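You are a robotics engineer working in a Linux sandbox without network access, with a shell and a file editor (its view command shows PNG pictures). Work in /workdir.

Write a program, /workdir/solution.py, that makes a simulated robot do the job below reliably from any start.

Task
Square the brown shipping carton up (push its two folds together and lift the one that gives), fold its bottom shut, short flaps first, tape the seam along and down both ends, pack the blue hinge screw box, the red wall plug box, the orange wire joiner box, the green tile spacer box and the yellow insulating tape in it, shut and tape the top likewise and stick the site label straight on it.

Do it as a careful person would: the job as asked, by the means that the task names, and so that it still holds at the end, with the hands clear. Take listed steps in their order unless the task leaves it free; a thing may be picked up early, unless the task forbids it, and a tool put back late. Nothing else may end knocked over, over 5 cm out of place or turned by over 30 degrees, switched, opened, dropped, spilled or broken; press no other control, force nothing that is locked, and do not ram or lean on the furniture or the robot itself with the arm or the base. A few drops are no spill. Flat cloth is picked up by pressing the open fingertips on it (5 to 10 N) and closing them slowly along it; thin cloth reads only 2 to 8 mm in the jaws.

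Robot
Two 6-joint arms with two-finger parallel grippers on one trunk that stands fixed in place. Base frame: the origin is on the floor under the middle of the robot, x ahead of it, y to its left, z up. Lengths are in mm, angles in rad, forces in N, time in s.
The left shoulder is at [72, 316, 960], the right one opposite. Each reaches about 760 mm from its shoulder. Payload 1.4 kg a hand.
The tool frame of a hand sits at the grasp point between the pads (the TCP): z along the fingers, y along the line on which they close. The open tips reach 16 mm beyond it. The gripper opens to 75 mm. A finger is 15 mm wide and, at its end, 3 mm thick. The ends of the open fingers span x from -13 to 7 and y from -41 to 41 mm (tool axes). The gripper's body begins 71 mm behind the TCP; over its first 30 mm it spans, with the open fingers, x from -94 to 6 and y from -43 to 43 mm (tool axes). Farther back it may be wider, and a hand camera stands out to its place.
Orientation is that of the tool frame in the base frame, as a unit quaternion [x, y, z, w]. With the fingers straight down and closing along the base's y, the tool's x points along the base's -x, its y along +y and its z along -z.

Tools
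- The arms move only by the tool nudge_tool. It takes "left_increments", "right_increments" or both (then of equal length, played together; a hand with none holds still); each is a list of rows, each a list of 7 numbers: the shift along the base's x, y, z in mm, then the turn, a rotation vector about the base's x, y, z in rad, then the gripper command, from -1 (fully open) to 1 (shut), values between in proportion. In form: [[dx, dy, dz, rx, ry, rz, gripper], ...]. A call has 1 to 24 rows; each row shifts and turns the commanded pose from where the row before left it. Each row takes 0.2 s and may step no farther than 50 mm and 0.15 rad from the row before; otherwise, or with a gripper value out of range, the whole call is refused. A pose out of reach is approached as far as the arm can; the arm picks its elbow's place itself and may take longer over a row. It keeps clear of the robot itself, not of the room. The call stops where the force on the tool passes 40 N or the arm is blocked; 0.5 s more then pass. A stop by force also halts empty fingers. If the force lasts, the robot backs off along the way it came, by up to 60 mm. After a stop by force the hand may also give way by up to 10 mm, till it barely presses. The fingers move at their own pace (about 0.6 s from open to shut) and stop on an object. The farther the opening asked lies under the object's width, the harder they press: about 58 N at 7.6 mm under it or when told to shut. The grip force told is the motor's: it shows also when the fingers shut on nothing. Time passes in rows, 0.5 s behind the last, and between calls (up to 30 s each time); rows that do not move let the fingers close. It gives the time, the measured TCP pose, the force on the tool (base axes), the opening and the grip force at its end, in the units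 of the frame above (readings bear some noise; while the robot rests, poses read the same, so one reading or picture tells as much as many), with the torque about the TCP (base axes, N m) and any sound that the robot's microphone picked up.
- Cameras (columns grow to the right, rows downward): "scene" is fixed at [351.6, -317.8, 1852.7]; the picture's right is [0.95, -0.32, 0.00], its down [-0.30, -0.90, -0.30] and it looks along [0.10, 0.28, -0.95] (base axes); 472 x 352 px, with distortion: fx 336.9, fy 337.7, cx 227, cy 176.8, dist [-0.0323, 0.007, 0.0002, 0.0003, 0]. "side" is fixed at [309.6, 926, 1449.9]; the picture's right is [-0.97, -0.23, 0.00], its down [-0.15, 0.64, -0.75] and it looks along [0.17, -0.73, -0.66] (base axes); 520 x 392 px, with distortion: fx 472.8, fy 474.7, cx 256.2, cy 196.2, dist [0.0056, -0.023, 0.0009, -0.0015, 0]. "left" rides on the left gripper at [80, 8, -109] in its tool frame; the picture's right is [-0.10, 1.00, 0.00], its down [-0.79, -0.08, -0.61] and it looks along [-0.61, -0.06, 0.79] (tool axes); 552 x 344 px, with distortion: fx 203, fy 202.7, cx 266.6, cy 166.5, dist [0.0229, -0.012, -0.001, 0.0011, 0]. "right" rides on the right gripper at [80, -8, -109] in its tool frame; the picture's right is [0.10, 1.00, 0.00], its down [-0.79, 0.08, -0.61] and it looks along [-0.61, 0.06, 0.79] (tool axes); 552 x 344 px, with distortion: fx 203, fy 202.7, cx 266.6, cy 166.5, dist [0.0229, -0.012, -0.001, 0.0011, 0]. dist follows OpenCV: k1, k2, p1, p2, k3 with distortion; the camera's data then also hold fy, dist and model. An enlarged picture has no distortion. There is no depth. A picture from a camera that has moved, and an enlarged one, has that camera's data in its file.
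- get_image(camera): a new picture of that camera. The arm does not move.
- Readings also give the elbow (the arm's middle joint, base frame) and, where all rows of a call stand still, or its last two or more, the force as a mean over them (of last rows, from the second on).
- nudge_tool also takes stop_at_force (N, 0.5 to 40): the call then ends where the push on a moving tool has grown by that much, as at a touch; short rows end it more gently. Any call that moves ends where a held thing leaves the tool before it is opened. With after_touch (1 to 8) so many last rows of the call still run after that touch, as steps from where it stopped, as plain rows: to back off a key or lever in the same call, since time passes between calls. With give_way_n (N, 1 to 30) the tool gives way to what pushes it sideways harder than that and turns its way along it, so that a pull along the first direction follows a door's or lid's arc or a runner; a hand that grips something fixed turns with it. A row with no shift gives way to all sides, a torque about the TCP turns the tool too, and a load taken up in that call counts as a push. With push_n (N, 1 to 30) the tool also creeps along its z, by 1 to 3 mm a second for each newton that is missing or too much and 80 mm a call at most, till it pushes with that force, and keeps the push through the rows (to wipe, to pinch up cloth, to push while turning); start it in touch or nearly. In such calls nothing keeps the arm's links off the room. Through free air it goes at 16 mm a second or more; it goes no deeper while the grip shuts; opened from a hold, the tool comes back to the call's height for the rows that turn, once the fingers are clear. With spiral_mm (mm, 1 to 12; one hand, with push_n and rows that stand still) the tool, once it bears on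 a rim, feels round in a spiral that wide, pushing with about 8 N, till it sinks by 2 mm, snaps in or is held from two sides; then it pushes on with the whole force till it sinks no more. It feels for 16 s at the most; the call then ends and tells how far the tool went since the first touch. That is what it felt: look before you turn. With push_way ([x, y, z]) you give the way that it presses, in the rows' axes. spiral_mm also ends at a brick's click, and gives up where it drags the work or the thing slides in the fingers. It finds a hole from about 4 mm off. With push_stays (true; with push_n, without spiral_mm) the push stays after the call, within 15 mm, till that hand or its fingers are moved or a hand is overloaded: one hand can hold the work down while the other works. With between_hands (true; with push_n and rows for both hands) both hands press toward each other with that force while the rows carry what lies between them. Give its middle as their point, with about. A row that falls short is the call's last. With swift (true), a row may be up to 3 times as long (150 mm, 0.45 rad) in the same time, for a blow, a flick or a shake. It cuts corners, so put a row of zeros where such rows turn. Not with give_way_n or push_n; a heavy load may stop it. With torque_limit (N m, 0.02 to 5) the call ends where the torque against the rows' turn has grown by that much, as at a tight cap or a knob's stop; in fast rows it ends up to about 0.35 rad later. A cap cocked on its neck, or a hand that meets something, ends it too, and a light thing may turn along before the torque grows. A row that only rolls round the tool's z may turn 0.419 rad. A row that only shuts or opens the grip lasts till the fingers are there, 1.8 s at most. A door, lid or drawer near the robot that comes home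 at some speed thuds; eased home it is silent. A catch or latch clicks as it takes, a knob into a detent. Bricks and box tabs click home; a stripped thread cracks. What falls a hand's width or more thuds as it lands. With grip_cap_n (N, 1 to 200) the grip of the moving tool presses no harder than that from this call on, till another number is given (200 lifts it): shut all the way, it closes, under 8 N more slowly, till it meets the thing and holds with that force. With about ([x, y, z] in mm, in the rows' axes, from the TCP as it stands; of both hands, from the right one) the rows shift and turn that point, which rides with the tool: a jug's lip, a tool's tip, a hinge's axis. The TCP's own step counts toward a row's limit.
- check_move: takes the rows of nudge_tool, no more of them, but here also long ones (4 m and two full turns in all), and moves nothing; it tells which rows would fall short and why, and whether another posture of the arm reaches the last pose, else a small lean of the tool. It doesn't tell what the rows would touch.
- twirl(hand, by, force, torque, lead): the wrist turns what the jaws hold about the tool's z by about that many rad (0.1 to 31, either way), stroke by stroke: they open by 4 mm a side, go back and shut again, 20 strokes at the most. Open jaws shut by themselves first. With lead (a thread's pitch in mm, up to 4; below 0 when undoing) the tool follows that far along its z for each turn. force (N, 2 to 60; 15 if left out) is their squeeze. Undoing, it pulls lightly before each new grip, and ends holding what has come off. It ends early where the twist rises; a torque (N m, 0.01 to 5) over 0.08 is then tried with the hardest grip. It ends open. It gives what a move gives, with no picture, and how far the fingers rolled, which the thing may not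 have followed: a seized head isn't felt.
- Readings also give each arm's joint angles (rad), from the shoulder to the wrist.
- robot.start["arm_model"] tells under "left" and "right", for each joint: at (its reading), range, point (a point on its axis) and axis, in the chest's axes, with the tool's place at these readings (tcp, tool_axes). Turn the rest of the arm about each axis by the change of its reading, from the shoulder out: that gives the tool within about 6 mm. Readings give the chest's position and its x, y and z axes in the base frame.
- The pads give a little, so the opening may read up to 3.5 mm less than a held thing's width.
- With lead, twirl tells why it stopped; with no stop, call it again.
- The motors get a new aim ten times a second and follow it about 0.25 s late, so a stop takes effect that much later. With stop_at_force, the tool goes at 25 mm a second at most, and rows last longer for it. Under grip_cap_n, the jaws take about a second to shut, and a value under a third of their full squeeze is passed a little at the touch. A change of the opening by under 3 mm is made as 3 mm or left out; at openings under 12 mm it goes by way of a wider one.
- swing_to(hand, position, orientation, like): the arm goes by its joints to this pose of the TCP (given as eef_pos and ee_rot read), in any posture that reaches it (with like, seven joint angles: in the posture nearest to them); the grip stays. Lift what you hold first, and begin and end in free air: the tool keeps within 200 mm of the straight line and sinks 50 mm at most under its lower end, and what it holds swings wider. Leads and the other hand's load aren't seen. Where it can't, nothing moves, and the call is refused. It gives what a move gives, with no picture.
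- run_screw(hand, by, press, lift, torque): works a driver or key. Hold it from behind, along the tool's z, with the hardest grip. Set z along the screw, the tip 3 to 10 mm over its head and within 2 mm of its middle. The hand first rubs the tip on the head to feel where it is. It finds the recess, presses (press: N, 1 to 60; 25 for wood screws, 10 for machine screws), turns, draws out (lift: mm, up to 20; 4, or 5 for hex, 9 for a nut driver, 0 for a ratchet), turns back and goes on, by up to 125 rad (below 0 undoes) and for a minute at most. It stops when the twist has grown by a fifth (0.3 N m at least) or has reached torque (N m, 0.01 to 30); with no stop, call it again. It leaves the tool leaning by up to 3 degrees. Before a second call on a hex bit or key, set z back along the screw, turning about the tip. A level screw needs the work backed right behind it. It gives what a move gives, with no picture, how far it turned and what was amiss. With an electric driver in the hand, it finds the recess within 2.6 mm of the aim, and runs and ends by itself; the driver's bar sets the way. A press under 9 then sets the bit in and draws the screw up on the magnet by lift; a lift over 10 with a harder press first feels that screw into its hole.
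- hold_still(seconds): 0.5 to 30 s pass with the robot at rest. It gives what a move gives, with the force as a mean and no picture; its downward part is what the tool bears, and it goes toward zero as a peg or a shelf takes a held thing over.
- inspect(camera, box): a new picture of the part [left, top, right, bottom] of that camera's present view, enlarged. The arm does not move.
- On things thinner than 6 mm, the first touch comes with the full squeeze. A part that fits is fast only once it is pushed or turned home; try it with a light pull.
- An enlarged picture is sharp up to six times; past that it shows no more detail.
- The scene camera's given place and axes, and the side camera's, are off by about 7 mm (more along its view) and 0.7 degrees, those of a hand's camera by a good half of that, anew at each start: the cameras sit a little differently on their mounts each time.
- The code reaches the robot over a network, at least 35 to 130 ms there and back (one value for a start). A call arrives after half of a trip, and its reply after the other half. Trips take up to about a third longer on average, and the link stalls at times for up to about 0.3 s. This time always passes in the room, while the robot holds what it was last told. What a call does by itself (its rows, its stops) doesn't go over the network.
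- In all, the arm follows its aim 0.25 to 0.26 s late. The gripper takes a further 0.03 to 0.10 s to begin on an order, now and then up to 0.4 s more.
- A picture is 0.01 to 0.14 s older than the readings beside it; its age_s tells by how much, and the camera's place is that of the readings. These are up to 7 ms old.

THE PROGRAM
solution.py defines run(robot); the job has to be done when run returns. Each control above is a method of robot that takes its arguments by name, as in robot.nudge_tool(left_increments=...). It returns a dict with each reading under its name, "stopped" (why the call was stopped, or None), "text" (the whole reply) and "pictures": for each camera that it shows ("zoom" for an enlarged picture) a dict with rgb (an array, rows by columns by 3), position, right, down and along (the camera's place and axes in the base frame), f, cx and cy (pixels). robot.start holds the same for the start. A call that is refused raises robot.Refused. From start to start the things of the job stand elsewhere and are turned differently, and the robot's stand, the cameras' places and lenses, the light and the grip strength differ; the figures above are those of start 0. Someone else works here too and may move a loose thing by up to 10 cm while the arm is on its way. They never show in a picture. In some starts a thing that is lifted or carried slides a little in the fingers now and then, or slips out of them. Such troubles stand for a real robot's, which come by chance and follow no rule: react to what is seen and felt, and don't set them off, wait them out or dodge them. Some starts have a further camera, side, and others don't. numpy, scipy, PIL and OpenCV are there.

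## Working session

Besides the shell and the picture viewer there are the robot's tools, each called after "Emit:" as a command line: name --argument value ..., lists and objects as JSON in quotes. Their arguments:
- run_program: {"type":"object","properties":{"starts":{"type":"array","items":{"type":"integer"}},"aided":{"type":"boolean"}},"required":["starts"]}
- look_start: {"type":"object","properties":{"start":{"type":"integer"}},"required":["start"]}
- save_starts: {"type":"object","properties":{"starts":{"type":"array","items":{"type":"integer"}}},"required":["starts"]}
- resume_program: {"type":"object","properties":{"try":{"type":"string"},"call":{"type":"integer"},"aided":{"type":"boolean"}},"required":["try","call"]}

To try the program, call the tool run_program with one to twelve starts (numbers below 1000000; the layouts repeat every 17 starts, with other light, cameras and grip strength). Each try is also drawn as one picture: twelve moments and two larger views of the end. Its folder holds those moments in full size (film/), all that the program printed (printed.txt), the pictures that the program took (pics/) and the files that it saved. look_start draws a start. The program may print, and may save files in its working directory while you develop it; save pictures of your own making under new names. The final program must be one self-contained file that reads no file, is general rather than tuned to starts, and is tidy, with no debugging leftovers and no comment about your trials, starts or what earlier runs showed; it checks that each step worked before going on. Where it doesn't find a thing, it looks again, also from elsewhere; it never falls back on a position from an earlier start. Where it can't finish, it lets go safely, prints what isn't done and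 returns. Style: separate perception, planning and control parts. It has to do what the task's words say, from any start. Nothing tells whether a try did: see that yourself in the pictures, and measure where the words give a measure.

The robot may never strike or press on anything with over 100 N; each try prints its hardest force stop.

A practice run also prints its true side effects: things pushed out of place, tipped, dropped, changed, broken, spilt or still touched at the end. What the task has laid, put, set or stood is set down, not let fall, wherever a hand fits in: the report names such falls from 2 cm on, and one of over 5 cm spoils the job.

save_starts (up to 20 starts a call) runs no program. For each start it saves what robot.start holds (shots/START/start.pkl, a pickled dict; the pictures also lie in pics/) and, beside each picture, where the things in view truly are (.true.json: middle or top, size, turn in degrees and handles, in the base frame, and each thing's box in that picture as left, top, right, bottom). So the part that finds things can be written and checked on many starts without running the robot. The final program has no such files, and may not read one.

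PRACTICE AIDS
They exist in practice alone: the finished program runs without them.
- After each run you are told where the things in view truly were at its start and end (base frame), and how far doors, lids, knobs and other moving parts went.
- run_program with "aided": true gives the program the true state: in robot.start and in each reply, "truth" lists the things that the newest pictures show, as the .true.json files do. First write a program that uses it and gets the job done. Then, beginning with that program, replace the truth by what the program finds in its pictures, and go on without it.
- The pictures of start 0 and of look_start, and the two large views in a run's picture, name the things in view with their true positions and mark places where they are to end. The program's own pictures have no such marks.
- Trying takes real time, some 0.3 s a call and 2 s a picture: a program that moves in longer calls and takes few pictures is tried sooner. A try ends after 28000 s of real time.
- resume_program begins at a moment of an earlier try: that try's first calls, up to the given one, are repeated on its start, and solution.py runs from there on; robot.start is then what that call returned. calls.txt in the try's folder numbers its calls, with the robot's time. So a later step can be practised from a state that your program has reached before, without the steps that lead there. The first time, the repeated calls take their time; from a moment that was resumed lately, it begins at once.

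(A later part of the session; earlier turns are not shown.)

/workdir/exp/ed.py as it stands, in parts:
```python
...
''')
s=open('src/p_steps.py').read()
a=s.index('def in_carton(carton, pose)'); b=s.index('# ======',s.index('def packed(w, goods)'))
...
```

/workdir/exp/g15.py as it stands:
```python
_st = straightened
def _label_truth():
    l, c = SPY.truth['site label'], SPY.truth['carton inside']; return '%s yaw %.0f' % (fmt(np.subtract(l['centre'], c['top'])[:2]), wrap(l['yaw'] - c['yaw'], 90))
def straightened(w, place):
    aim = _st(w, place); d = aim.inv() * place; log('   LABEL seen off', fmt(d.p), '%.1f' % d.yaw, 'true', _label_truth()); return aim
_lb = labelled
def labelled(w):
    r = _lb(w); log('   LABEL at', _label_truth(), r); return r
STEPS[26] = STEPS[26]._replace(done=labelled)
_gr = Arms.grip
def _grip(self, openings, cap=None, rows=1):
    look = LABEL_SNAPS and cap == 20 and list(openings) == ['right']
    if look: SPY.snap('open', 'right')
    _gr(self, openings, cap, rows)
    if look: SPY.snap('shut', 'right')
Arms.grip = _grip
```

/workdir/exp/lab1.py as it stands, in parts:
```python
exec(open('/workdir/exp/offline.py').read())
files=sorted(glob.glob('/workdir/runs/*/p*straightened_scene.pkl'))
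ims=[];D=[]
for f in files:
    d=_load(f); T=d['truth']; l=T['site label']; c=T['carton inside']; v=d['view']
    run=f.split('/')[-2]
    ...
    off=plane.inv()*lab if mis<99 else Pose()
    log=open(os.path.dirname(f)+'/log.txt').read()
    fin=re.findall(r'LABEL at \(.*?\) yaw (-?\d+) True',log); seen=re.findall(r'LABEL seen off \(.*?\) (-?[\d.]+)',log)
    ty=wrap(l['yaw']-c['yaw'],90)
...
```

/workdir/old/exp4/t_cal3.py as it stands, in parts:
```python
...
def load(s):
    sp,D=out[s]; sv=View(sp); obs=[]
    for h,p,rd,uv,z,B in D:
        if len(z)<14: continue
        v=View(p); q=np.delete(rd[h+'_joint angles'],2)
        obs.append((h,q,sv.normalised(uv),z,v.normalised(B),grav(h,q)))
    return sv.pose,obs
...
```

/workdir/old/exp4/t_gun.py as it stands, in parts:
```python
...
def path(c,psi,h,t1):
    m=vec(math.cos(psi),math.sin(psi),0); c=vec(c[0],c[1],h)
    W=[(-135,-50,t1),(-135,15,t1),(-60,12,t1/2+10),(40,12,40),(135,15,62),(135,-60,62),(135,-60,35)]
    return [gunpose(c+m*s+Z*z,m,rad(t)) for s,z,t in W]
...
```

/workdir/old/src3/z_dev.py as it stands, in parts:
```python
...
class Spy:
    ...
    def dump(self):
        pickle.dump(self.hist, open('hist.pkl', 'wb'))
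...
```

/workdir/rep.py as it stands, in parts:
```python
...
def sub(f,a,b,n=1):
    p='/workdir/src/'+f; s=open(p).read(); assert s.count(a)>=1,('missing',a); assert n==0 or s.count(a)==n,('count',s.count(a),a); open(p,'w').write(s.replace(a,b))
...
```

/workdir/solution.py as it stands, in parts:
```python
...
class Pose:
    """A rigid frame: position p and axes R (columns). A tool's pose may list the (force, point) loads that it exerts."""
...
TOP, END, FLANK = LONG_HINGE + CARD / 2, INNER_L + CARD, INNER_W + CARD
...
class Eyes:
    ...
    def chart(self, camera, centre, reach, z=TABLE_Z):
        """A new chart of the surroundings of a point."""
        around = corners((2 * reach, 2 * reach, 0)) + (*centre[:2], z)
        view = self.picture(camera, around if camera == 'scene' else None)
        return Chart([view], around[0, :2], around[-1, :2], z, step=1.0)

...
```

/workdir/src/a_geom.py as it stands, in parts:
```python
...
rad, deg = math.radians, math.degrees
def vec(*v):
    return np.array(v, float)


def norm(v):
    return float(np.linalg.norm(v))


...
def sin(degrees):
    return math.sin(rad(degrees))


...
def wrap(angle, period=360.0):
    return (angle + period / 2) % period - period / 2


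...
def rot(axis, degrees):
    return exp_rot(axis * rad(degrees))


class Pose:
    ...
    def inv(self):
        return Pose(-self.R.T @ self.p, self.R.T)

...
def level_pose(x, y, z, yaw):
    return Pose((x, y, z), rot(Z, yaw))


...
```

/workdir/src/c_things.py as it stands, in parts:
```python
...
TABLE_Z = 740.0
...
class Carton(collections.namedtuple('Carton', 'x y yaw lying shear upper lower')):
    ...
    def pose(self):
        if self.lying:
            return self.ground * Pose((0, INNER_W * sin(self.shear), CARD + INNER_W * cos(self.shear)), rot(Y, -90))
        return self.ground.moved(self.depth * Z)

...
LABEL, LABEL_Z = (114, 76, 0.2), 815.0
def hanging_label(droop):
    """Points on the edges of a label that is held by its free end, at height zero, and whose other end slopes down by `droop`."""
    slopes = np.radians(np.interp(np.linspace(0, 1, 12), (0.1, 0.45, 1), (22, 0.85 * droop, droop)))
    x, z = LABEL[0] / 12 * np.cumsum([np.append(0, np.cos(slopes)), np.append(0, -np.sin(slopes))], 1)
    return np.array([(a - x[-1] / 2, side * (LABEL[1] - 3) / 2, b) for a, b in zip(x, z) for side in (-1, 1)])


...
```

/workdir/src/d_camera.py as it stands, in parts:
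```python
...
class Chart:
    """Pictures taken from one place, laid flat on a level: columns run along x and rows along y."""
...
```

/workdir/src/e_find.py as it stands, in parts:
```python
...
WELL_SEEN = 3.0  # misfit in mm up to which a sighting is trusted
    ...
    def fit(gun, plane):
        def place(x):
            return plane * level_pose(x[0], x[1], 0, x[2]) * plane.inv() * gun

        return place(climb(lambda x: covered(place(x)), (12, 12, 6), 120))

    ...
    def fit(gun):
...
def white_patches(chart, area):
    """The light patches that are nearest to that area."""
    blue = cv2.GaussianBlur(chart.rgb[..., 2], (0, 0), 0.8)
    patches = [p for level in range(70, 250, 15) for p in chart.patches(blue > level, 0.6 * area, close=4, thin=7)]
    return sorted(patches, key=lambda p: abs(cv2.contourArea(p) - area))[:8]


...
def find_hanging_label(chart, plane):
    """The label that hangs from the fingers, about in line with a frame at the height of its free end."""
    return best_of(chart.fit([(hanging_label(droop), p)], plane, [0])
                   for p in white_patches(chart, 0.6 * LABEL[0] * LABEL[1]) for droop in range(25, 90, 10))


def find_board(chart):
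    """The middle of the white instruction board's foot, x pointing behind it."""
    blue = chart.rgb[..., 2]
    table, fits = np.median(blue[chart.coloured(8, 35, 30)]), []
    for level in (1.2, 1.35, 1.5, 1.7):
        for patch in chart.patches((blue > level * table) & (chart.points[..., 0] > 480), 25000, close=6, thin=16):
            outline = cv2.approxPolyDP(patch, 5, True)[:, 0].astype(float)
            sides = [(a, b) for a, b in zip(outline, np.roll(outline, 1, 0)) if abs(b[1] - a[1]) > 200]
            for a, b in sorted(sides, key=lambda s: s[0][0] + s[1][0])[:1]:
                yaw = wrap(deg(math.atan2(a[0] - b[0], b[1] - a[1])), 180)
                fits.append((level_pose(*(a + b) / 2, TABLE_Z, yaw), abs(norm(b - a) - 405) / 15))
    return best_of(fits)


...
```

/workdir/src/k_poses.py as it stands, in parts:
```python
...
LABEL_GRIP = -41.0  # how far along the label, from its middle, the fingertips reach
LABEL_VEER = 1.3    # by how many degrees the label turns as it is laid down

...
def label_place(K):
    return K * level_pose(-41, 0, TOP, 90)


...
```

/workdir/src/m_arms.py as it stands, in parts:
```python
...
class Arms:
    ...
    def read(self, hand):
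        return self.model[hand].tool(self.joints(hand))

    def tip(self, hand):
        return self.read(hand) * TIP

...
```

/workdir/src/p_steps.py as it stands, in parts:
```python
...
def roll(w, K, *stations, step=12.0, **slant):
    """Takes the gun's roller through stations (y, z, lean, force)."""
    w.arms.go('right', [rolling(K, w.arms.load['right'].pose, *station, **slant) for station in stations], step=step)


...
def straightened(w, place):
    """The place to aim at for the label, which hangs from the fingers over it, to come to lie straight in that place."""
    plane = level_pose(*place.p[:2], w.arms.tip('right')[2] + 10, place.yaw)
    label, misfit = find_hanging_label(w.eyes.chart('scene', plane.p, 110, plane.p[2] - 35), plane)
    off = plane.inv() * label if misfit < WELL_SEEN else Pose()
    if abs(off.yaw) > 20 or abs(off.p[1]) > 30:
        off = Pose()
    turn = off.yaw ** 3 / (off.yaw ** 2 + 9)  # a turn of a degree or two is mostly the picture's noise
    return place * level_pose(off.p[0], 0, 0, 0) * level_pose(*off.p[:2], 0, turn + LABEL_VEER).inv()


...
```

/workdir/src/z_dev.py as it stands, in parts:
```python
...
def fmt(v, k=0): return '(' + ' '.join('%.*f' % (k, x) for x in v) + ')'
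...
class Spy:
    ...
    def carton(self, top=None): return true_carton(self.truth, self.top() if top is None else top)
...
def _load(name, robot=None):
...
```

View /workdir/v/a.png

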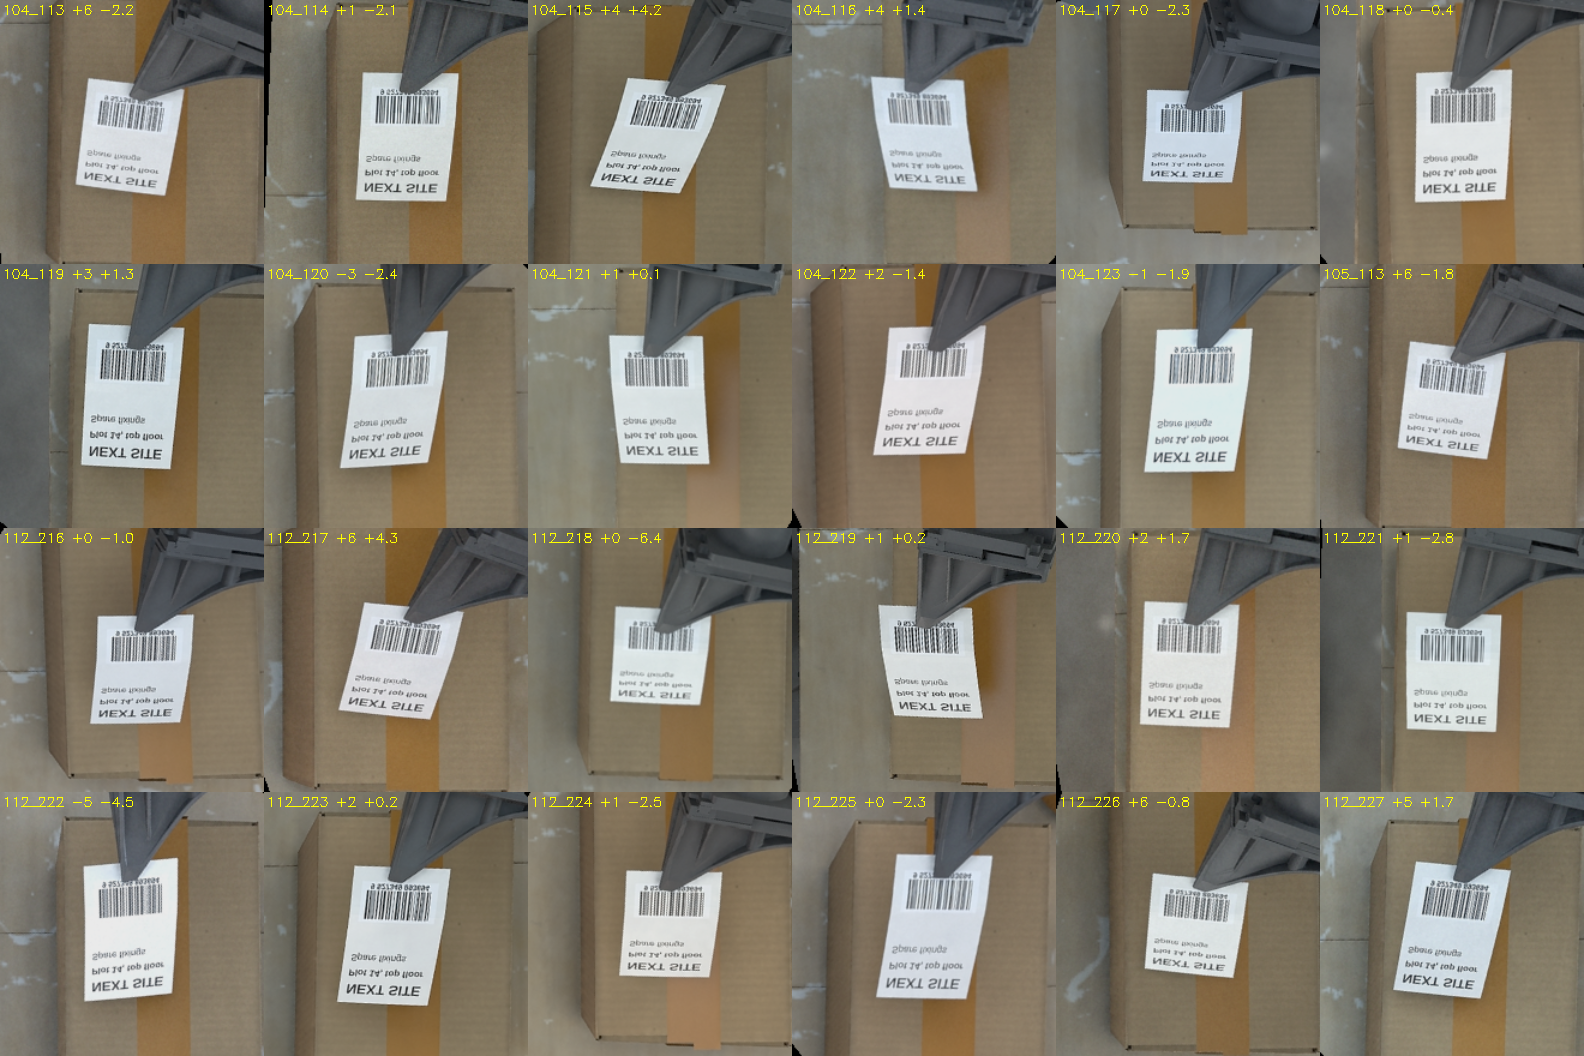

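```bash
cd /workdir && export OMP_NUM_THREADS=1 && cat > exp/lab2.py <<'EOF'
exec(open('/workdir/exp/offline.py').read())
files=sorted(glob.glob('/workdir/runs/*/p*straightened_scene.pkl'))
R=[]
def edge_dir(ch,plane,patch,end):
    # sub-pixel edge along the label's end
    P=(plane.inv()*np.column_stack([patch,np.full(len(patch),plane.p[2])]))[:,:2]
    dense=np.vstack([np.linspace(a,b,max(2,int(norm(b-a)))) for a,b in zip(P,np.roll(P,-1,0))])
    tipx=(end*dense[:,0]).max()
    near=dense[end*dense[:,0]>tipx-18]
    mid=(near[:,1].min()+near[:,1].max())/2
    ys=mid+np.arange(-28,29,2.0)
    xs=end*tipx+np.arange(-20,20,0.25)
    G=np.array([[plane*vec(x,y,0) for x in xs] for y in ys])
    uv=((G[...,:2]-ch.low)/ch.step).astype(np.float32)
    b=cv2.remap(ch.rgb[...,2].astype(np.float32),uv[...,0],uv[...,1],cv2.INTER_LINEAR)
    e=near[(abs(near[:,1]-mid)<28)]
    k=np.polyfit(e[:,1],e[:,0],1)
    return -deg(math.atan(k[0]))
for f in files:
    d=_load(f); T=d['truth']; l=T['site label']; c=T['carton inside']; v=d['view']
    run=f.split('/')[-2]
    tool=d['tools']['right']; tip=tool*vec(-3,0,16)
    place=label_place(level_pose(*c['top'][:2],TABLE_Z,c['yaw']+90))
    plane=level_pose(*place.p[:2],tip[2]+10,place.yaw)
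    ch=Chart([v],plane.p[:2]-110,plane.p[:2]+110,plane.p[2]-35,step=1.0)
    fits=[(ch.fit([(hanging_label(droop),p)],plane,[0]),p,droop) for p in white_patches(ch,0.6*LABEL[0]*LABEL[1]) for droop in range(25,90,10)]
    (lab,mis),patch,droop=min(fits,key=lambda f:f[0][1])
    off=plane.inv()*lab
    log=open(os.path.dirname(f)+'/log.txt').read()
    fin=re.findall(r'LABEL at \(.*?\) yaw (-?\d+) True',log); seen=re.findall(r'LABEL seen off \(.*?\) (-?[\d.]+)',log)
    ty=wrap(l['yaw']-c['yaw'],90)
    far=edge_dir(ch,plane,patch,1); nr=edge_dir(ch,plane,patch,-1)
    rel=place.inv()*tool; az=deg(math.atan2(rel.R[1,2],rel.R[0,2])); pit=deg(math.asin(-rel.R[2,2]))
    eye=plane.inv()*v.pose.p
    need=float(fin[0])+float(seen[0])
    R.append((need,ty,off.yaw,far,nr,az,pit,eye[0]/eye[2],eye[1]/eye[2],l['tilt'],mis))
    print(run,'need %+.1f true %+d fit %+.1f far %+.1f near %+.1f az %+.0f pit %.0f eye %+.2f %+.2f tilt %d mis %.1f'%R[-1])
pickle.dump(np.array(R),open('/workdir/exp/lab2.pkl','wb'))
R=np.array(R)
for name,cols in (('const',[]),('true',[1]),('fit',[2]),('far',[3]),('near',[4]),('far+fit',[2,3]),('far+az',[3,5]),('az',[5]),('far+az+pit',[3,5,6]),('far+fit+az',[2,3,5])):
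    A=np.column_stack([R[:,cols],np.ones(len(R))]); k=np.linalg.lstsq(A,R[:,0],rcond=None)[0]; r=R[:,0]-A@k
    print(name,np.round(k,3).tolist(),'rms %.2f max %.1f'%(r.std(),abs(r).max()))
EOF
python3 exp/lab2.py 2>&1 | cut -c1-200
```

```text
086_start54 need -2.0 true -2 fit -4.6 far -2.0 near -6.0 az -10 pit 18 eye +0.11 +0.30 tilt 33 mis 1.0
087_start57 need +9.7 true +9 fit +8.7 far +8.7 near +9.7 az +11 pit 35 eye +0.05 +0.20 tilt 48 mis 1.4
088_start64 need +4.0 true +8 fit -2.7 far +7.4 near +9.4 az +20 pit 35 eye -0.00 +0.26 tilt 47 mis 5.2
090_start66 need +0.8 true +0 fit -2.0 far +0.1 near +1.0 az +9 pit 18 eye -0.39 +0.20 tilt 34 mis 2.1
090_start68 need +2.9 true +2 fit +0.6 far +0.2 near +1.1 az +10 pit 23 eye +0.46 +0.09 tilt 37 mis 1.2
090_start69 need -2.2 true -2 fit +1.3 far -1.0 near +0.1 az -9 pit 30 eye +0.30 +0.21 tilt 44 mis 0.8
090_start70 need +1.4 true +1 fit +3.3 far +0.9 near +2.0 az -0 pit 18 eye +0.08 -0.26 tilt 34 mis 1.1
090_start72 need +0.2 true +0 fit -2.7 far +0.4 near -0.1 az -0 pit 18 eye -0.26 +0.17 tilt 34 mis 1.1
090_start73 need +3.5 true +3 fit +5.2 far +4.2 near +4.5 az +10 pit 35 eye -0.04 -0.34 tilt 48 mis 1.4
090_start75 need +1.8 true +2 fit +2.7 far +1.6 near +2.2 az -0 pit 35 eye -0.14 -0.10 tilt 48 mis 0.9
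090_start76 need +1.0 true +0 fit -2.7 far -1.0 near +0.1 az +9 pit 18 eye -0.00 +0.11 tilt 33 mis 1.1
090_start77 need +0.5 true +0 fit -2.5 far -1.0 near +0.1 az +1 pit 18 eye +0.31 +0.22 tilt 33 mis 1.3
091_start71 need +1.0 true +1 fit -1.4 far +1.3 near +6.1 az +10 pit 18 eye -0.35 +0.16 tilt 34 mis 3.2
095_start78 need +2.2 true +2 fit -0.3 far +1.3 near +1.3 az +10 pit 26 eye +0.07 -0.17 tilt 41 mis 1.3
095_start79 need +3.0 true +5 fit +3.5 far +5.5 near +8.7 az +20 pit 30 eye -0.17 +0.37 tilt 43 mis 5.2
095_start80 need +1.4 true +1 fit -1.7 far +0.1 near +0.8 az +10 pit 18 eye +0.23 +0.15 tilt 34 mis 1.4
095_start81 need +4.5 true +5 fit -0.5 far +2.3 near +5.0 az +20 pit 26 eye +0.38 +0.32 tilt 40 mis 3.0
095_start82 need +4.9 true +3 fit +2.6 far +4.1 near +4.4 az +10 pit 30 eye -0.04 -0.32 tilt 44 mis 1.2
095_start83 need +0.7 true +1 fit -1.1 far +1.1 near +2.1 az +10 pit 18 eye -0.32 +0.20 tilt 34 mis 1.9
095_start84 need +0.7 true +0 fit +0.5 far +0.0 near -1.9 az +10 pit 18 eye -0.05 +0.05 tilt 34 mis 2.0
095_start86 need -5.3 true -6 fit -5.7 far -6.1 near -5.8 az -11 pit 30 eye +0.19 +0.32 tilt 43 mis 0.8
095_start87 need +2.1 true +1 fit +0.1 far +0.3 near +0.6 az +10 pit 18 eye +0.21 -0.13 tilt 34 mis 0.7
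095_start88 need -1.2 true -1 fit -2.2 far -1.6 near -1.0 az -0 pit 23 eye +0.12 -0.02 tilt 37 mis 0.8
095_start89 need -0.2 true -1 fit -1.3 far -1.0 near -1.0 az -1 pit 18 eye -0.29 +0.19 tilt 34 mis 1.1
100_start90 need +7.3 true +4 fit +3.5 far +4.6 near +11.0 az +10 pit 35 eye -0.37 +0.31 tilt 47 mis 4.9
100_start92 need +1.7 true +0 fit +1.1 far +0.0 near +0.3 az -2 pit 35 eye +0.07 -0.18 tilt 47 mis 1.1
100_start98 need +6.5 true +6 fit +6.8 far +4.5 near +7.2 az +10 pit 35 eye -0.35 +0.31 tilt 47 mis 2.0
100_start99 need +4.3 true +3 fit -0.9 far +2.1 near +7.9 az +10 pit 30 eye -0.02 +0.39 tilt 44 mis 4.0
104_start112 need +1.4 true +0 fit -2.8 far -1.0 near +0.1 az -0 pit 30 eye -0.12 +0.36 tilt 43 mis 1.7
104_start113 need +4.3 true +6 fit -2.2 far +5.8 near +9.0 az +20 pit 30 eye -0.00 +0.20 tilt 43 mis 4.6
104_start114 need +1.9 true +1 fit -2.1 far -0.0 near +0.0 az +9 pit 19 eye +0.14 +0.16 tilt 34 mis 1.2
104_start115 need +3.4 true +4 fit +4.2 far +2.8 near +3.8 az +10 pit 35 eye +0.13 +0.46 tilt 47 mis 2.4
104_start116 need +3.5 true +4 fit +1.4 far +3.0 near +4.0 az +10 pit 30 eye +0.08 -0.17 tilt 43 mis 1.2
104_start117 need +0.3 true +0 fit -2.3 far +1.0 near +5.0 az +10 pit 19 eye -0.41 +0.20 tilt 34 mis 3.4
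104_start118 need -0.3 true +0 fit -0.4 far +0.9 near +0.1 az +10 pit 19 eye +0.17 +0.18 tilt 34 mis 1.6
104_start119 need +1.5 true +3 fit +1.3 far +0.8 near +2.0 az +10 pit 22 eye +0.37 +0.10 tilt 37 mis 1.0
104_start120 need -3.0 true -3 fit -2.4 far -3.1 near -2.1 az -10 pit 29 eye +0.31 +0.27 tilt 43 mis 0.8
104_start121 need +1.3 true +1 fit +0.1 far -0.0 near +1.1 az +10 pit 18 eye +0.14 -0.11 tilt 33 mis 0.8
104_start122 need +1.3 true +2 fit -1.4 far +1.3 near +5.8 az +10 pit 22 eye +0.16 +0.35 tilt 36 mis 3.1
104_start123 need -1.2 true -1 fit -1.9 far -2.1 near -1.0 az -1 pit 18 eye +0.36 +0.25 tilt 33 mis 1.1
105_start113 need +4.3 true +6 fit -1.8 far +6.0 near +8.7 az +20 pit 30 eye -0.00 +0.20 tilt 43 mis 4.4
112_start216 need +0.3 true +0 fit -1.0 far +0.6 near +1.1 az +9 pit 18 eye -0.17 +0.26 tilt 34 mis 1.9
112_start217 need +3.3 true +6 fit +4.3 far +5.5 near +7.6 az +20 pit 30 eye +0.00 +0.39 tilt 43 mis 4.1
112_start218 need +0.3 true +0 fit -6.4 far +0.6 near +10.2 az +10 pit 26 eye -0.20 +0.18 tilt 40 mis 5.2
112_start219 need +0.3 true +1 fit +0.2 far +0.4 near +2.3 az +10 pit 19 eye -0.14 -0.18 tilt 33 mis 1.2
112_start220 need +1.4 true +2 fit +1.7 far +2.1 near +3.1 az +10 pit 18 eye +0.08 +0.11 tilt 34 mis 1.7
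112_start221 need +1.8 true +1 fit -2.8 far +1.0 near +1.0 az +9 pit 22 eye +0.05 +0.07 tilt 37 mis 1.5
112_start222 need -5.5 true -5 fit -4.5 far -4.4 near -3.8 az -9 pit 30 eye +0.37 +0.14 tilt 43 mis 0.7
112_start223 need +2.3 true +2 fit +0.2 far +0.1 near +0.8 az +9 pit 18 eye +0.30 +0.27 tilt 33 mis 1.5
112_start224 need +0.9 true +1 fit -2.5 far +0.8 near +1.0 az +9 pit 22 eye -0.13 +0.21 tilt 37 mis 2.4
112_start225 need +0.3 true +0 fit -2.3 far -1.2 near -1.0 az -1 pit 18 eye +0.39 +0.31 tilt 34 mis 1.4
112_start226 need +2.3 true +6 fit -0.8 far +6.8 near +7.8 az +20 pit 35 eye -0.06 +0.20 tilt 47 mis 4.5
112_start227 need +7.3 true +5 fit +1.7 far +3.3 near +3.9 az +11 pit 35 eye +0.37 +0.22 tilt 47 mis 1.7
const [1.677] rms 2.76 max 8.0
true [0.848, 0.285] rms 1.20 max 3.6
fit [0.629, 1.859] rms 2.04 max 4.9
far [0.813, 0.636] rms 1.48 max 4.0
near [0.519, 0.308] rms 1.83 max 5.3
far+fit [0.241, 0.664, 0.897] rms 1.36 max 3.8
far+az [0.78, 0.015, 0.569] rms 1.47 max 4.0
az [0.233, -0.039] rms 2.02 max 7.3
far+az+pit [0.724, 0.028, 0.022, -0.017] rms 1.47 max 4.0
far+fit+az [0.286, 0.499, 0.062, 0.666] rms 1.33 max 3.8
```

```bash
cd /workdir && python3 - <<'EOF'
import pickle,numpy as np
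R=pickle.load(open('exp/lab2.pkl','rb'))
need,ty,fit,far,nr,az,pit,ex,ey,tilt,mis=R.T
tw=np.degrees(np.sin(np.radians(az))*np.sin(np.radians(pit)))
tw2=az*(pit-18)/57
def reg(name,cols,y=need):
    A=np.column_stack(cols+[np.ones(len(R))]); k=np.linalg.lstsq(A,y,rcond=None)[0]; r=y-A@k
    print(name,np.round(k,3).tolist(),'rms %.2f max %.1f'%(r.std(),abs(r).max()), np.round(np.sort(abs(r))[-5:],1))
reg('far',[far]); reg('far ex*tw',[far,ex*tw]); reg('far ey*tw',[far,ey*tw]); reg('far tw ex*tw',[far,tw,ex*tw]); reg('far ex',[far,ex])
reg('tw',[tw]); reg('tw2',[tw2]);reg('far,tw2',[far,tw2]); reg('far |az|>15',[far,(az>15)*1.]);reg('far |az|>15 ex tw',[far,(az>15)*1.,ex*tw])
reg('TRUE far ex*tw',[far,ex*tw],ty); reg('TRUE far',[far],ty)
r=need-far-0.5; print(np.round(np.sort(r),1))
r=need-0.85*far-0.6; print(np.round(np.sort(r),1))
EOF
sed -n 343,356p src/k_poses.py; grep -n "def label_place" -A6 src/k_poses.py
```

```text
far [0.813, 0.636] rms 1.48 max 4.0 [2.6 2.6 2.9 3.9 4. ]
far ex*tw [0.793, 0.655, 0.72] rms 1.33 max 4.3 [2.5 2.5 3.4 3.5 4.3]
far ey*tw [0.828, -0.054, 0.645] rms 1.47 max 4.0 [2.5 2.6 2.9 3.9 4. ]
far tw ex*tw [0.948, -0.131, 0.753, 0.946] rms 1.31 max 4.3 [2.4 2.4 3.1 3.4 4.3]
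far ex [0.838, 1.032, 0.565] rms 1.46 max 3.9 [2.7 2.8 3.2 3.6 3.9]
tw [0.529, 0.002] rms 1.82 max 6.5 [3.6 3.7 4.1 4.2 6.5]
tw2 [1.101, 0.544] rms 1.82 max 5.7 [3.3 3.4 3.9 4.9 5.7]
far,tw2 [0.889, -0.129, 0.67] rms 1.47 max 4.1 [2.4 2.5 2.9 3.6 4.1]
far |az|>15 [1.0, -2.698, 0.753] rms 1.28 max 4.2 [2.  2.  2.6 3.3 4.2]
far |az|>15 ex tw [0.989, -2.848, 0.703, 0.849] rms 1.08 max 3.4 [1.9 2.  2.4 2.5 3.4]
TRUE far ex*tw [0.955, 0.615, 0.472] rms 0.64 max 2.4 [0.9 1.3 1.3 1.7 2.4]
TRUE far [0.974, 0.394] rms 0.88 max 2.4 [1.5 1.5 1.5 1.8 2.4]
[-5.  -3.9 -3.  -2.7 -2.2 -2.  -1.7 -1.7 -1.6 -1.2 -1.2 -1.2 -0.9 -0.8
 -0.8 -0.8 -0.7 -0.6 -0.5 -0.5 -0.4 -0.4 -0.3 -0.1  0.   0.   0.1  0.2
  0.2  0.2  0.3  0.3  0.3  0.3  0.4  0.4  0.5  0.8  0.8  1.   1.   1.2
  1.3  1.4  1.5  1.5  1.7  1.7  1.7  1.9  2.2  2.2  3.5]
[-4.1 -2.8 -2.4 -2.3 -2.  -2.  -1.7 -1.4 -1.3 -1.2 -1.  -0.9 -0.9 -0.8
 -0.8 -0.8 -0.7 -0.7 -0.7 -0.7 -0.6 -0.4 -0.4 -0.4 -0.2  0.   0.   0.
  0.1  0.1  0.2  0.4  0.4  0.4  0.5  0.7  0.7  0.8  0.8  0.8  1.1  1.3
  1.3  1.3  1.6  1.7  1.7  1.9  2.   2.1  2.2  2.7  3.9]

def label_approach(space, feeder, place):
    """The pitch and the azimuth of the right hand that leave it room and reach at the feeder and at the carton."""
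    def ease(way):
        pitch, azimuth = way
        poses = [on_label_end(feeder, LABEL_GRIP, z, azimuth, pitch, back) for z, back in ((0, 35), (0, 0), (110, 0))]
        poses += [on_label_end(place, x, z, azimuth, pitch) for x, z in ((-25, 102), (-40, 9), (-120, 40))]
        return min(space.ease(pose, 12) for pose in poses) - (pitch - 18) / 5 - abs(azimuth) / 20

    return max(itertools.product((18, 22, 26, 30, 35, 45), range(-40, 51, 10)), key=ease)


def on_label(label, x, y, z, press=0.0):
    return touch(label, (x, y, z), heading(50, -140), -press * Z)
335:def label_place(K):
336-    return K * level_pose(-41, 0, TOP, 90)
337-
338-
339-def on_label_end(label, x, z, azimuth, pitch=18.0, back=0.0):
340-    """The right hand's pinch on the label's free end."""
341-    return touch(label, (x, 0, z), heading(pitch, azimuth, 90), tip=vec(-3, 0, 16 + back))
```

```bash
cd /workdir; grep -n "^FLANK\|^END\|^TOP\|FLANK, END\|WELL_SEEN =" src/*.py | head; cat runs/112_start227/printed.txt | tail -12 | cut -c1-300
```

```text
src/c_things.py:14:TOP, END, FLANK = LONG_HINGE + CARD / 2, INNER_L + CARD, INNER_W + CARD
src/c_things.py:51:        return bool(np.all(np.abs(self.ground.inv() * point)[:2] < (FLANK, END)))
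src/e_find.py:8:WELL_SEEN = 3.0  # misfit in mm up to which a sighting is trusted
src/k_poses.py:13:END_FLAP = {'left': LEFT, 'right': RIGHT}
reached the end, cpu 79
```

View /workdir/runs/112_start227/film.png

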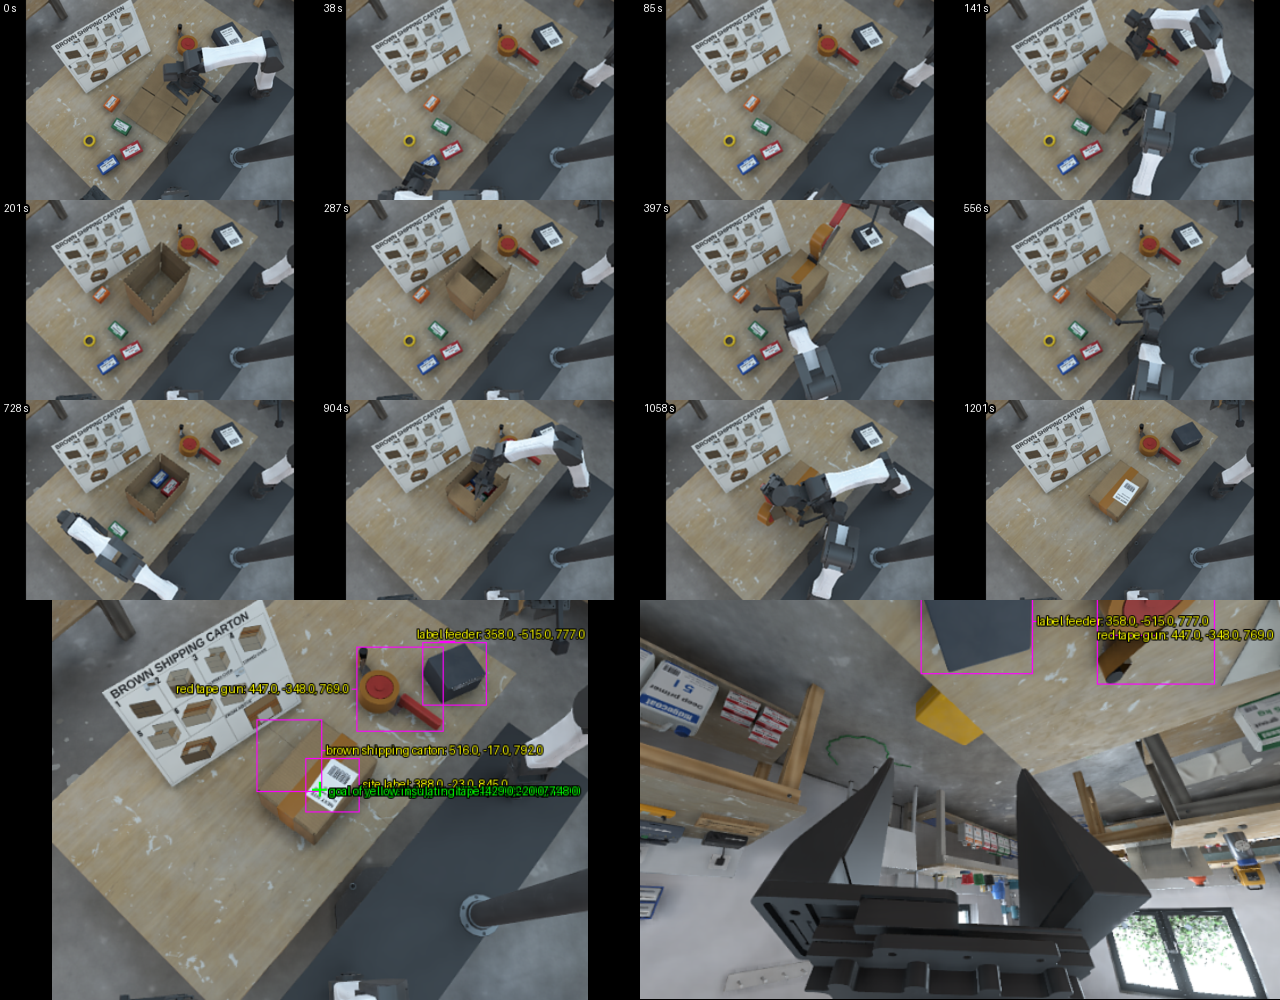

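```bash
cd /workdir && export OMP_NUM_THREADS=1 && cat > exp/lab3.py <<'EOF'
exec(open('/workdir/exp/offline.py').read())
files=sorted(glob.glob('/workdir/runs/*/p*straightened_scene.pkl'))
R0=pickle.load(open('/workdir/exp/lab2.pkl','rb')); out=[]
def far_edge_turn(patch,plane,spread):
    a,b=(patch[np.argmax(patch@(plane.R@rot(Z,side*spread))[:2,0])] for side in (1,-1))
    return wrap(deg(math.atan2(b[0]-a[0],a[1]-b[1]))-plane.yaw,180)
for f in files:
    d=_load(f); T=d['truth']; l=T['site label']; c=T['carton inside']; v=d['view']
    tool=d['tools']['right']; tip=tool*vec(-3,0,16)
    place=label_place(level_pose(*c['top'][:2],TABLE_Z,c['yaw']+90))
    plane=level_pose(*place.p[:2],tip[2]+10,place.yaw)
    ch=Chart([v],plane.p[:2]-110,plane.p[:2]+110,plane.p[2]-35,step=1.0)
    P=white_patches(ch,0.6*LABEL[0]*LABEL[1])
    fits=[(ch.fit([(hanging_label(droop),p)],plane,[0]),p,droop) for p in P for droop in range(25,90,10)]
    (lab,mis),patch,droop=min(fits,key=lambda f:f[0][1])
    log=open(os.path.dirname(f)+'/log.txt').read()
    fin=re.findall(r'LABEL at \((-?\d+) (-?\d+)\) yaw (-?\d+) True',log)[0]; seen=re.findall(r'LABEL seen off \((-?\d+) (-?\d+) ',log)[0]
    off=plane.inv()*lab
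    out.append([far_edge_turn(patch,plane,s) for s in (20,25,30)]+[np.median([far_edge_turn(p,plane,25) for p in P]),off.p[1],float(seen[1]),float(fin[0]),mis,len(P)])
out=np.array(out); pickle.dump(out,open('/workdir/exp/lab3.pkl','wb'))
for i in range(4):
  for y,n in ((R0[:,1],'true'),(R0[:,0],'need')):
    A=np.column_stack([out[:,i],np.ones(len(out))]); k=np.linalg.lstsq(A,y,rcond=None)[0]; r=y-A@k
    print(i,n,np.round(k,3).tolist(),'rms %.2f'%r.std(),np.round(np.sort(abs(r))[-4:],1))
print(out[out[:,7]>2.5][:,4:])
print(out[:,6])
EOF
python3 exp/lab3.py 2>&1 | cut -c1-200
```

```text
0 true [1.124, 0.378] rms 1.00 [1.9 2.  2.2 2.4]
0 need [0.932, 0.63] rms 1.55 [2.7 3.1 4.  4.4]
1 true [1.124, 0.378] rms 1.00 [1.9 2.  2.2 2.4]
1 need [0.932, 0.63] rms 1.55 [2.7 3.1 4.  4.4]
2 true [1.109, 0.35] rms 1.00 [2.  2.  2.2 2.4]
2 need [0.916, 0.611] rms 1.56 [2.7 3.1 3.8 4.5]
3 true [1.129, 0.264] rms 0.99 [2.1 2.1 2.3 2.6]
3 need [0.939, 0.531] rms 1.53 [2.8 2.8 4.  4.5]
[[  1.8   0.  -44.    5.2   8. ]
 [ -5.3   0.  -41.    3.2   8. ]
 [  5.7   0.  -47.    5.2   8. ]
 [  1.9   2.  -42.    3.    8. ]
 [  3.1   0.  -49.    4.9   8. ]
 [  7.1   0.  -45.    4.    8. ]
 [  4.    0.  -47.    4.6   8. ]
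 [ -1.5   0.  -43.    3.4   8. ]
 [ -0.9   2.  -42.    3.1   8. ]
 [  2.1   0.  -46.    4.4   8. ]
 [ -2.6   0.  -44.    4.1   8. ]
 [  2.4   0.  -41.    5.2   8. ]
 [ -4.5   0.  -46.    4.5   8. ]]
[-40. -39. -44. -44. -45. -36. -42. -43. -40. -40. -42. -42. -41. -44. -47. -42. -42. -43. -42. -45. -39. -40. -42. -41. -49. -40. -41. -45. -40. -47. -42. -39. -44. -43. -41. -41. -39. -43. -42.
 -41. -46. -40. -44. -41. -44. -39. -43. -38. -39. -41. -40. -46. -41.]
```

```bash
cd /workdir && export OMP_NUM_THREADS=1 && cat > exp/lab4.py <<'EOF'
exec(open('/workdir/exp/offline.py').read())
files=sorted(glob.glob('/workdir/runs/*/p*straightened_scene.pkl'))
R0=pickle.load(open('/workdir/exp/lab2.pkl','rb')); R3=pickle.load(open('/workdir/exp/lab3.pkl','rb')); out=[]
for f,r0 in zip(files,R0):
    d=_load(f); T=d['truth']; l=T['site label']; c=T['carton inside']; v=d['view']
    tool=d['tools']['right']; tip=tool*vec(-3,0,16)
    place=label_place(level_pose(*c['top'][:2],TABLE_Z,c['yaw']+90))
    seenplace=label_place(d['room'].carton.pose)
    pit=r0[6]; z=tip[2]-(53+1.2*(pit-18))
    plane=level_pose(*seenplace.p[:2],z,seenplace.yaw)
    ch=Chart([v],plane.p[:2]-110,plane.p[:2]+110,z,step=1.0)
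    P=white_patches(ch,0.6*LABEL[0]*LABEL[1])
    E=np.array([[plane.inv()*(*p[np.argmax(p@(plane.R@rot(Z,s*45))[:2,0])],z) for s in (1,-1)] for p in P])
    a,b=np.median(E,0)
    turn=deg(math.atan2(b[0]-a[0],a[1]-b[1])); mid=(a+b)/2
    tl=plane.inv()*vec(*l['centre'])
    out.append([turn,mid[0],mid[1],norm(a-b),tl[1],(seenplace.inv()*place).yaw,(seenplace.inv()*place).p[1], z-l['foot_top_z'][0],(plane.inv()*tip)[1]])
out=np.array(out); print(np.round(out.mean(0),1),np.round(out.std(0),1)); print(np.round(out[:,3]))
def reg(name,cols,y):
    A=np.column_stack(cols+[np.ones(len(y))]); k=np.linalg.lstsq(A,y,rcond=None)[0]; r=y-A@k
    print(name,np.round(k,3).tolist(),'rms %.2f'%r.std(), np.round(np.sort(abs(r))[-5:],1))
need=R0[:,0]
reg('turn',[out[:,0]],need)
lat=-(R3[:,6]+41)+R3[:,5]
reg('lat const',[],lat); reg('lat fit',[R3[:,4]],lat); reg('lat mid',[out[:,2]],lat); reg('lat mid turn',[out[:,2],out[:,0]],lat); reg('lat true',[out[:,4]],lat); reg('final',[],R3[:,6])
reg('lat mid turn tip',[out[:,2],out[:,0],out[:,8]],lat)
EOF
python3 exp/lab4.py 2>&1 | cut -c1-200
```

```text
[ 1.8 49.3 -1.5 71.5  1.  -0.   1.3  1.4 -0. ] [2.8 5.5 4.6 1.5 4.4 0.4 3.  1.9 0.6]
[71. 72. 74. 72. 71. 70. 70. 72. 68. 72. 72. 71. 73. 69. 75. 71. 73. 68. 72. 72. 70. 71. 71. 71. 74. 71. 72. 73. 71. 73. 72. 73. 70. 73. 71. 71. 70. 71. 73. 71. 74. 71. 75. 73. 71. 72. 72. 71. 72.
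 72. 72. 73. 71.]
turn [0.729, 0.396] rms 1.83 [3.5 3.9 3.9 4.  5.1]
lat const [1.189] rms 3.83 [ 5.8  5.8  6.8  8.2 17.2]
lat fit [0.506, 1.51] rms 2.94 [5.8 6.2 6.8 7.1 7.5]
lat mid [0.546, 2.015] rms 2.87 [4.7 5.6 5.9 6.9 8.3]
lat mid turn [0.402, 0.457, 0.994] rms 2.65 [4.6 5.1 5.2 5.8 9.5]
lat true [0.609, 0.56] rms 2.75 [4.8 4.9 5.1 5.2 9.1]
final [-41.962] rms 2.51 [4. 5. 5. 6. 7.]
lat mid turn tip [0.416, 0.446, -0.404, 1.029] rms 2.64 [4.3 4.9 5.1 5.8 9.1]
```

```bash
cd /workdir && export OMP_NUM_THREADS=1 && python3 - <<'EOF'
from rep import *
sub('e_find.py','''def find_board(chart):''','''def low_edge_turn(chart, plane):
    """By how many degrees the low edge of the hanging label, which lands first and sticks, is turned against that frame."""
    turns = []
    for patch in white_patches(chart, 0.6 * LABEL[0] * LABEL[1]):
        a, b = (patch[np.argmax(patch @ (plane.R @ rot(Z, side))[:2, 0])] for side in (25, -25))
        turns.append(wrap(deg(math.atan2(b[0] - a[0], a[1] - b[1])) - plane.yaw, 180))
    return float(np.median(turns))


def find_board(chart):''')
sub('p_steps.py','''    label, misfit = find_hanging_label(w.eyes.chart('scene', plane.p, 110, plane.p[2] - 35), plane)
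    off = plane.inv() * label if misfit < WELL_SEEN else Pose()
    if abs(off.yaw) > 20 or abs(off.p[1]) > 30:
        off = Pose()
    turn = off.yaw ** 3 / (off.yaw ** 2 + 9)  # a turn of a degree or two is mostly the picture's noise
    return place * level_pose(off.p[0], 0, 0, 0) * level_pose(*off.p[:2], 0, turn + LABEL_VEER).inv()
''','''    chart = w.eyes.chart('scene', plane.p, 110, plane.p[2] - 35)
    label, misfit = find_hanging_label(chart, plane)
    x, y, _ = plane.inv() * label.p if misfit < WELL_SEEN else (0, 0, 0)
    turn = low_edge_turn(chart, plane) if misfit < 3 * WELL_SEEN else 0  # the edge shows even where the hand hides a corner
    if abs(turn) > 20 or abs(y) > 30:
        x = y = turn = 0
    return place * level_pose(x, 0, 0, 0) * level_pose(x, y, 0, 0.9 * turn + LABEL_VEER).inv()
''')
sub('k_poses.py','LABEL_VEER = 1.3 ','LABEL_VEER = 0.6 ')
sub('k_poses.py','return K * level_pose(-41, 0, TOP, 90)','return K * level_pose(-39.5, 0, TOP, 90)')
EOF
sed -n 11,13p src/e_find.py; cat > exp/lab5.py <<'EOF'
exec(open('/workdir/exp/offline.py').read())
import types
for f in sorted(glob.glob('/workdir/runs/112*/p*straightened_scene.pkl')):
    d=_load(f); v=d['view']; tip=d['tools']['right']*vec(-3,0,16); place=label_place(d['room'].carton.pose)
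    w=types.SimpleNamespace(arms=types.SimpleNamespace(tip=lambda h:tip),eyes=types.SimpleNamespace(chart=lambda cam,c,r,z:Chart([v],c[:2]-r,c[:2]+r,z,step=1.0)))
    o=straightened(w,place).inv()*place; print(f.split('/')[-2],fmt(o.p),'%.1f'%o.yaw)
v.rgb[:]=30; o=straightened(w,place).inv()*place; print(fmt(o.p),o.yaw)
EOF
python3 exp/lab5.py; ./mk.sh && python3 lint.py | cut -c1-200 | head -5;  ./cfg.sh "INJECT=lambda w: False\nLABEL_SNAPS=False\nDROP=False" exp/g13.py exp/g15.py && tail -3 solution.py | cut -c1-100
```

```text
def best_of(fits):
    return min((Sighting(*f) for f in fits), key=lambda s: s.misfit, default=NOT_SEEN)

112_start216 (0 1 0) 1.9
112_start217 (0 0 0) 5.2
112_start218 (0 0 0) 1.3
112_start219 (0 -2 0) 1.5
112_start220 (0 6 0) 1.7
112_start221 (0 3 0) 1.0
112_start222 (0 0 0) -3.1
112_start223 (0 3 0) 1.0
112_start224 (0 -0 0) 1.9
112_start225 (0 3 0) -0.1
112_start226 (0 0 0) 5.9
112_start227 (0 5 0) 2.5
(0 0 0) 0.6000000000000002
unused top: ['run']
dups []
unused attrs []
lines 2854 longest 144 over 140: 12 over 130: 73
[(517, '"""Pictures taken from one place, laid flat on a level: columns run along x and '), (1567, '"""The frame in which to tape a half of the seam that the gun has run over so ma'), (1580, '"""The s
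    _gr(self, openings, cap, rows)
    if look: SPY.snap('shut', 'right')
Arms.grip = _grip
```

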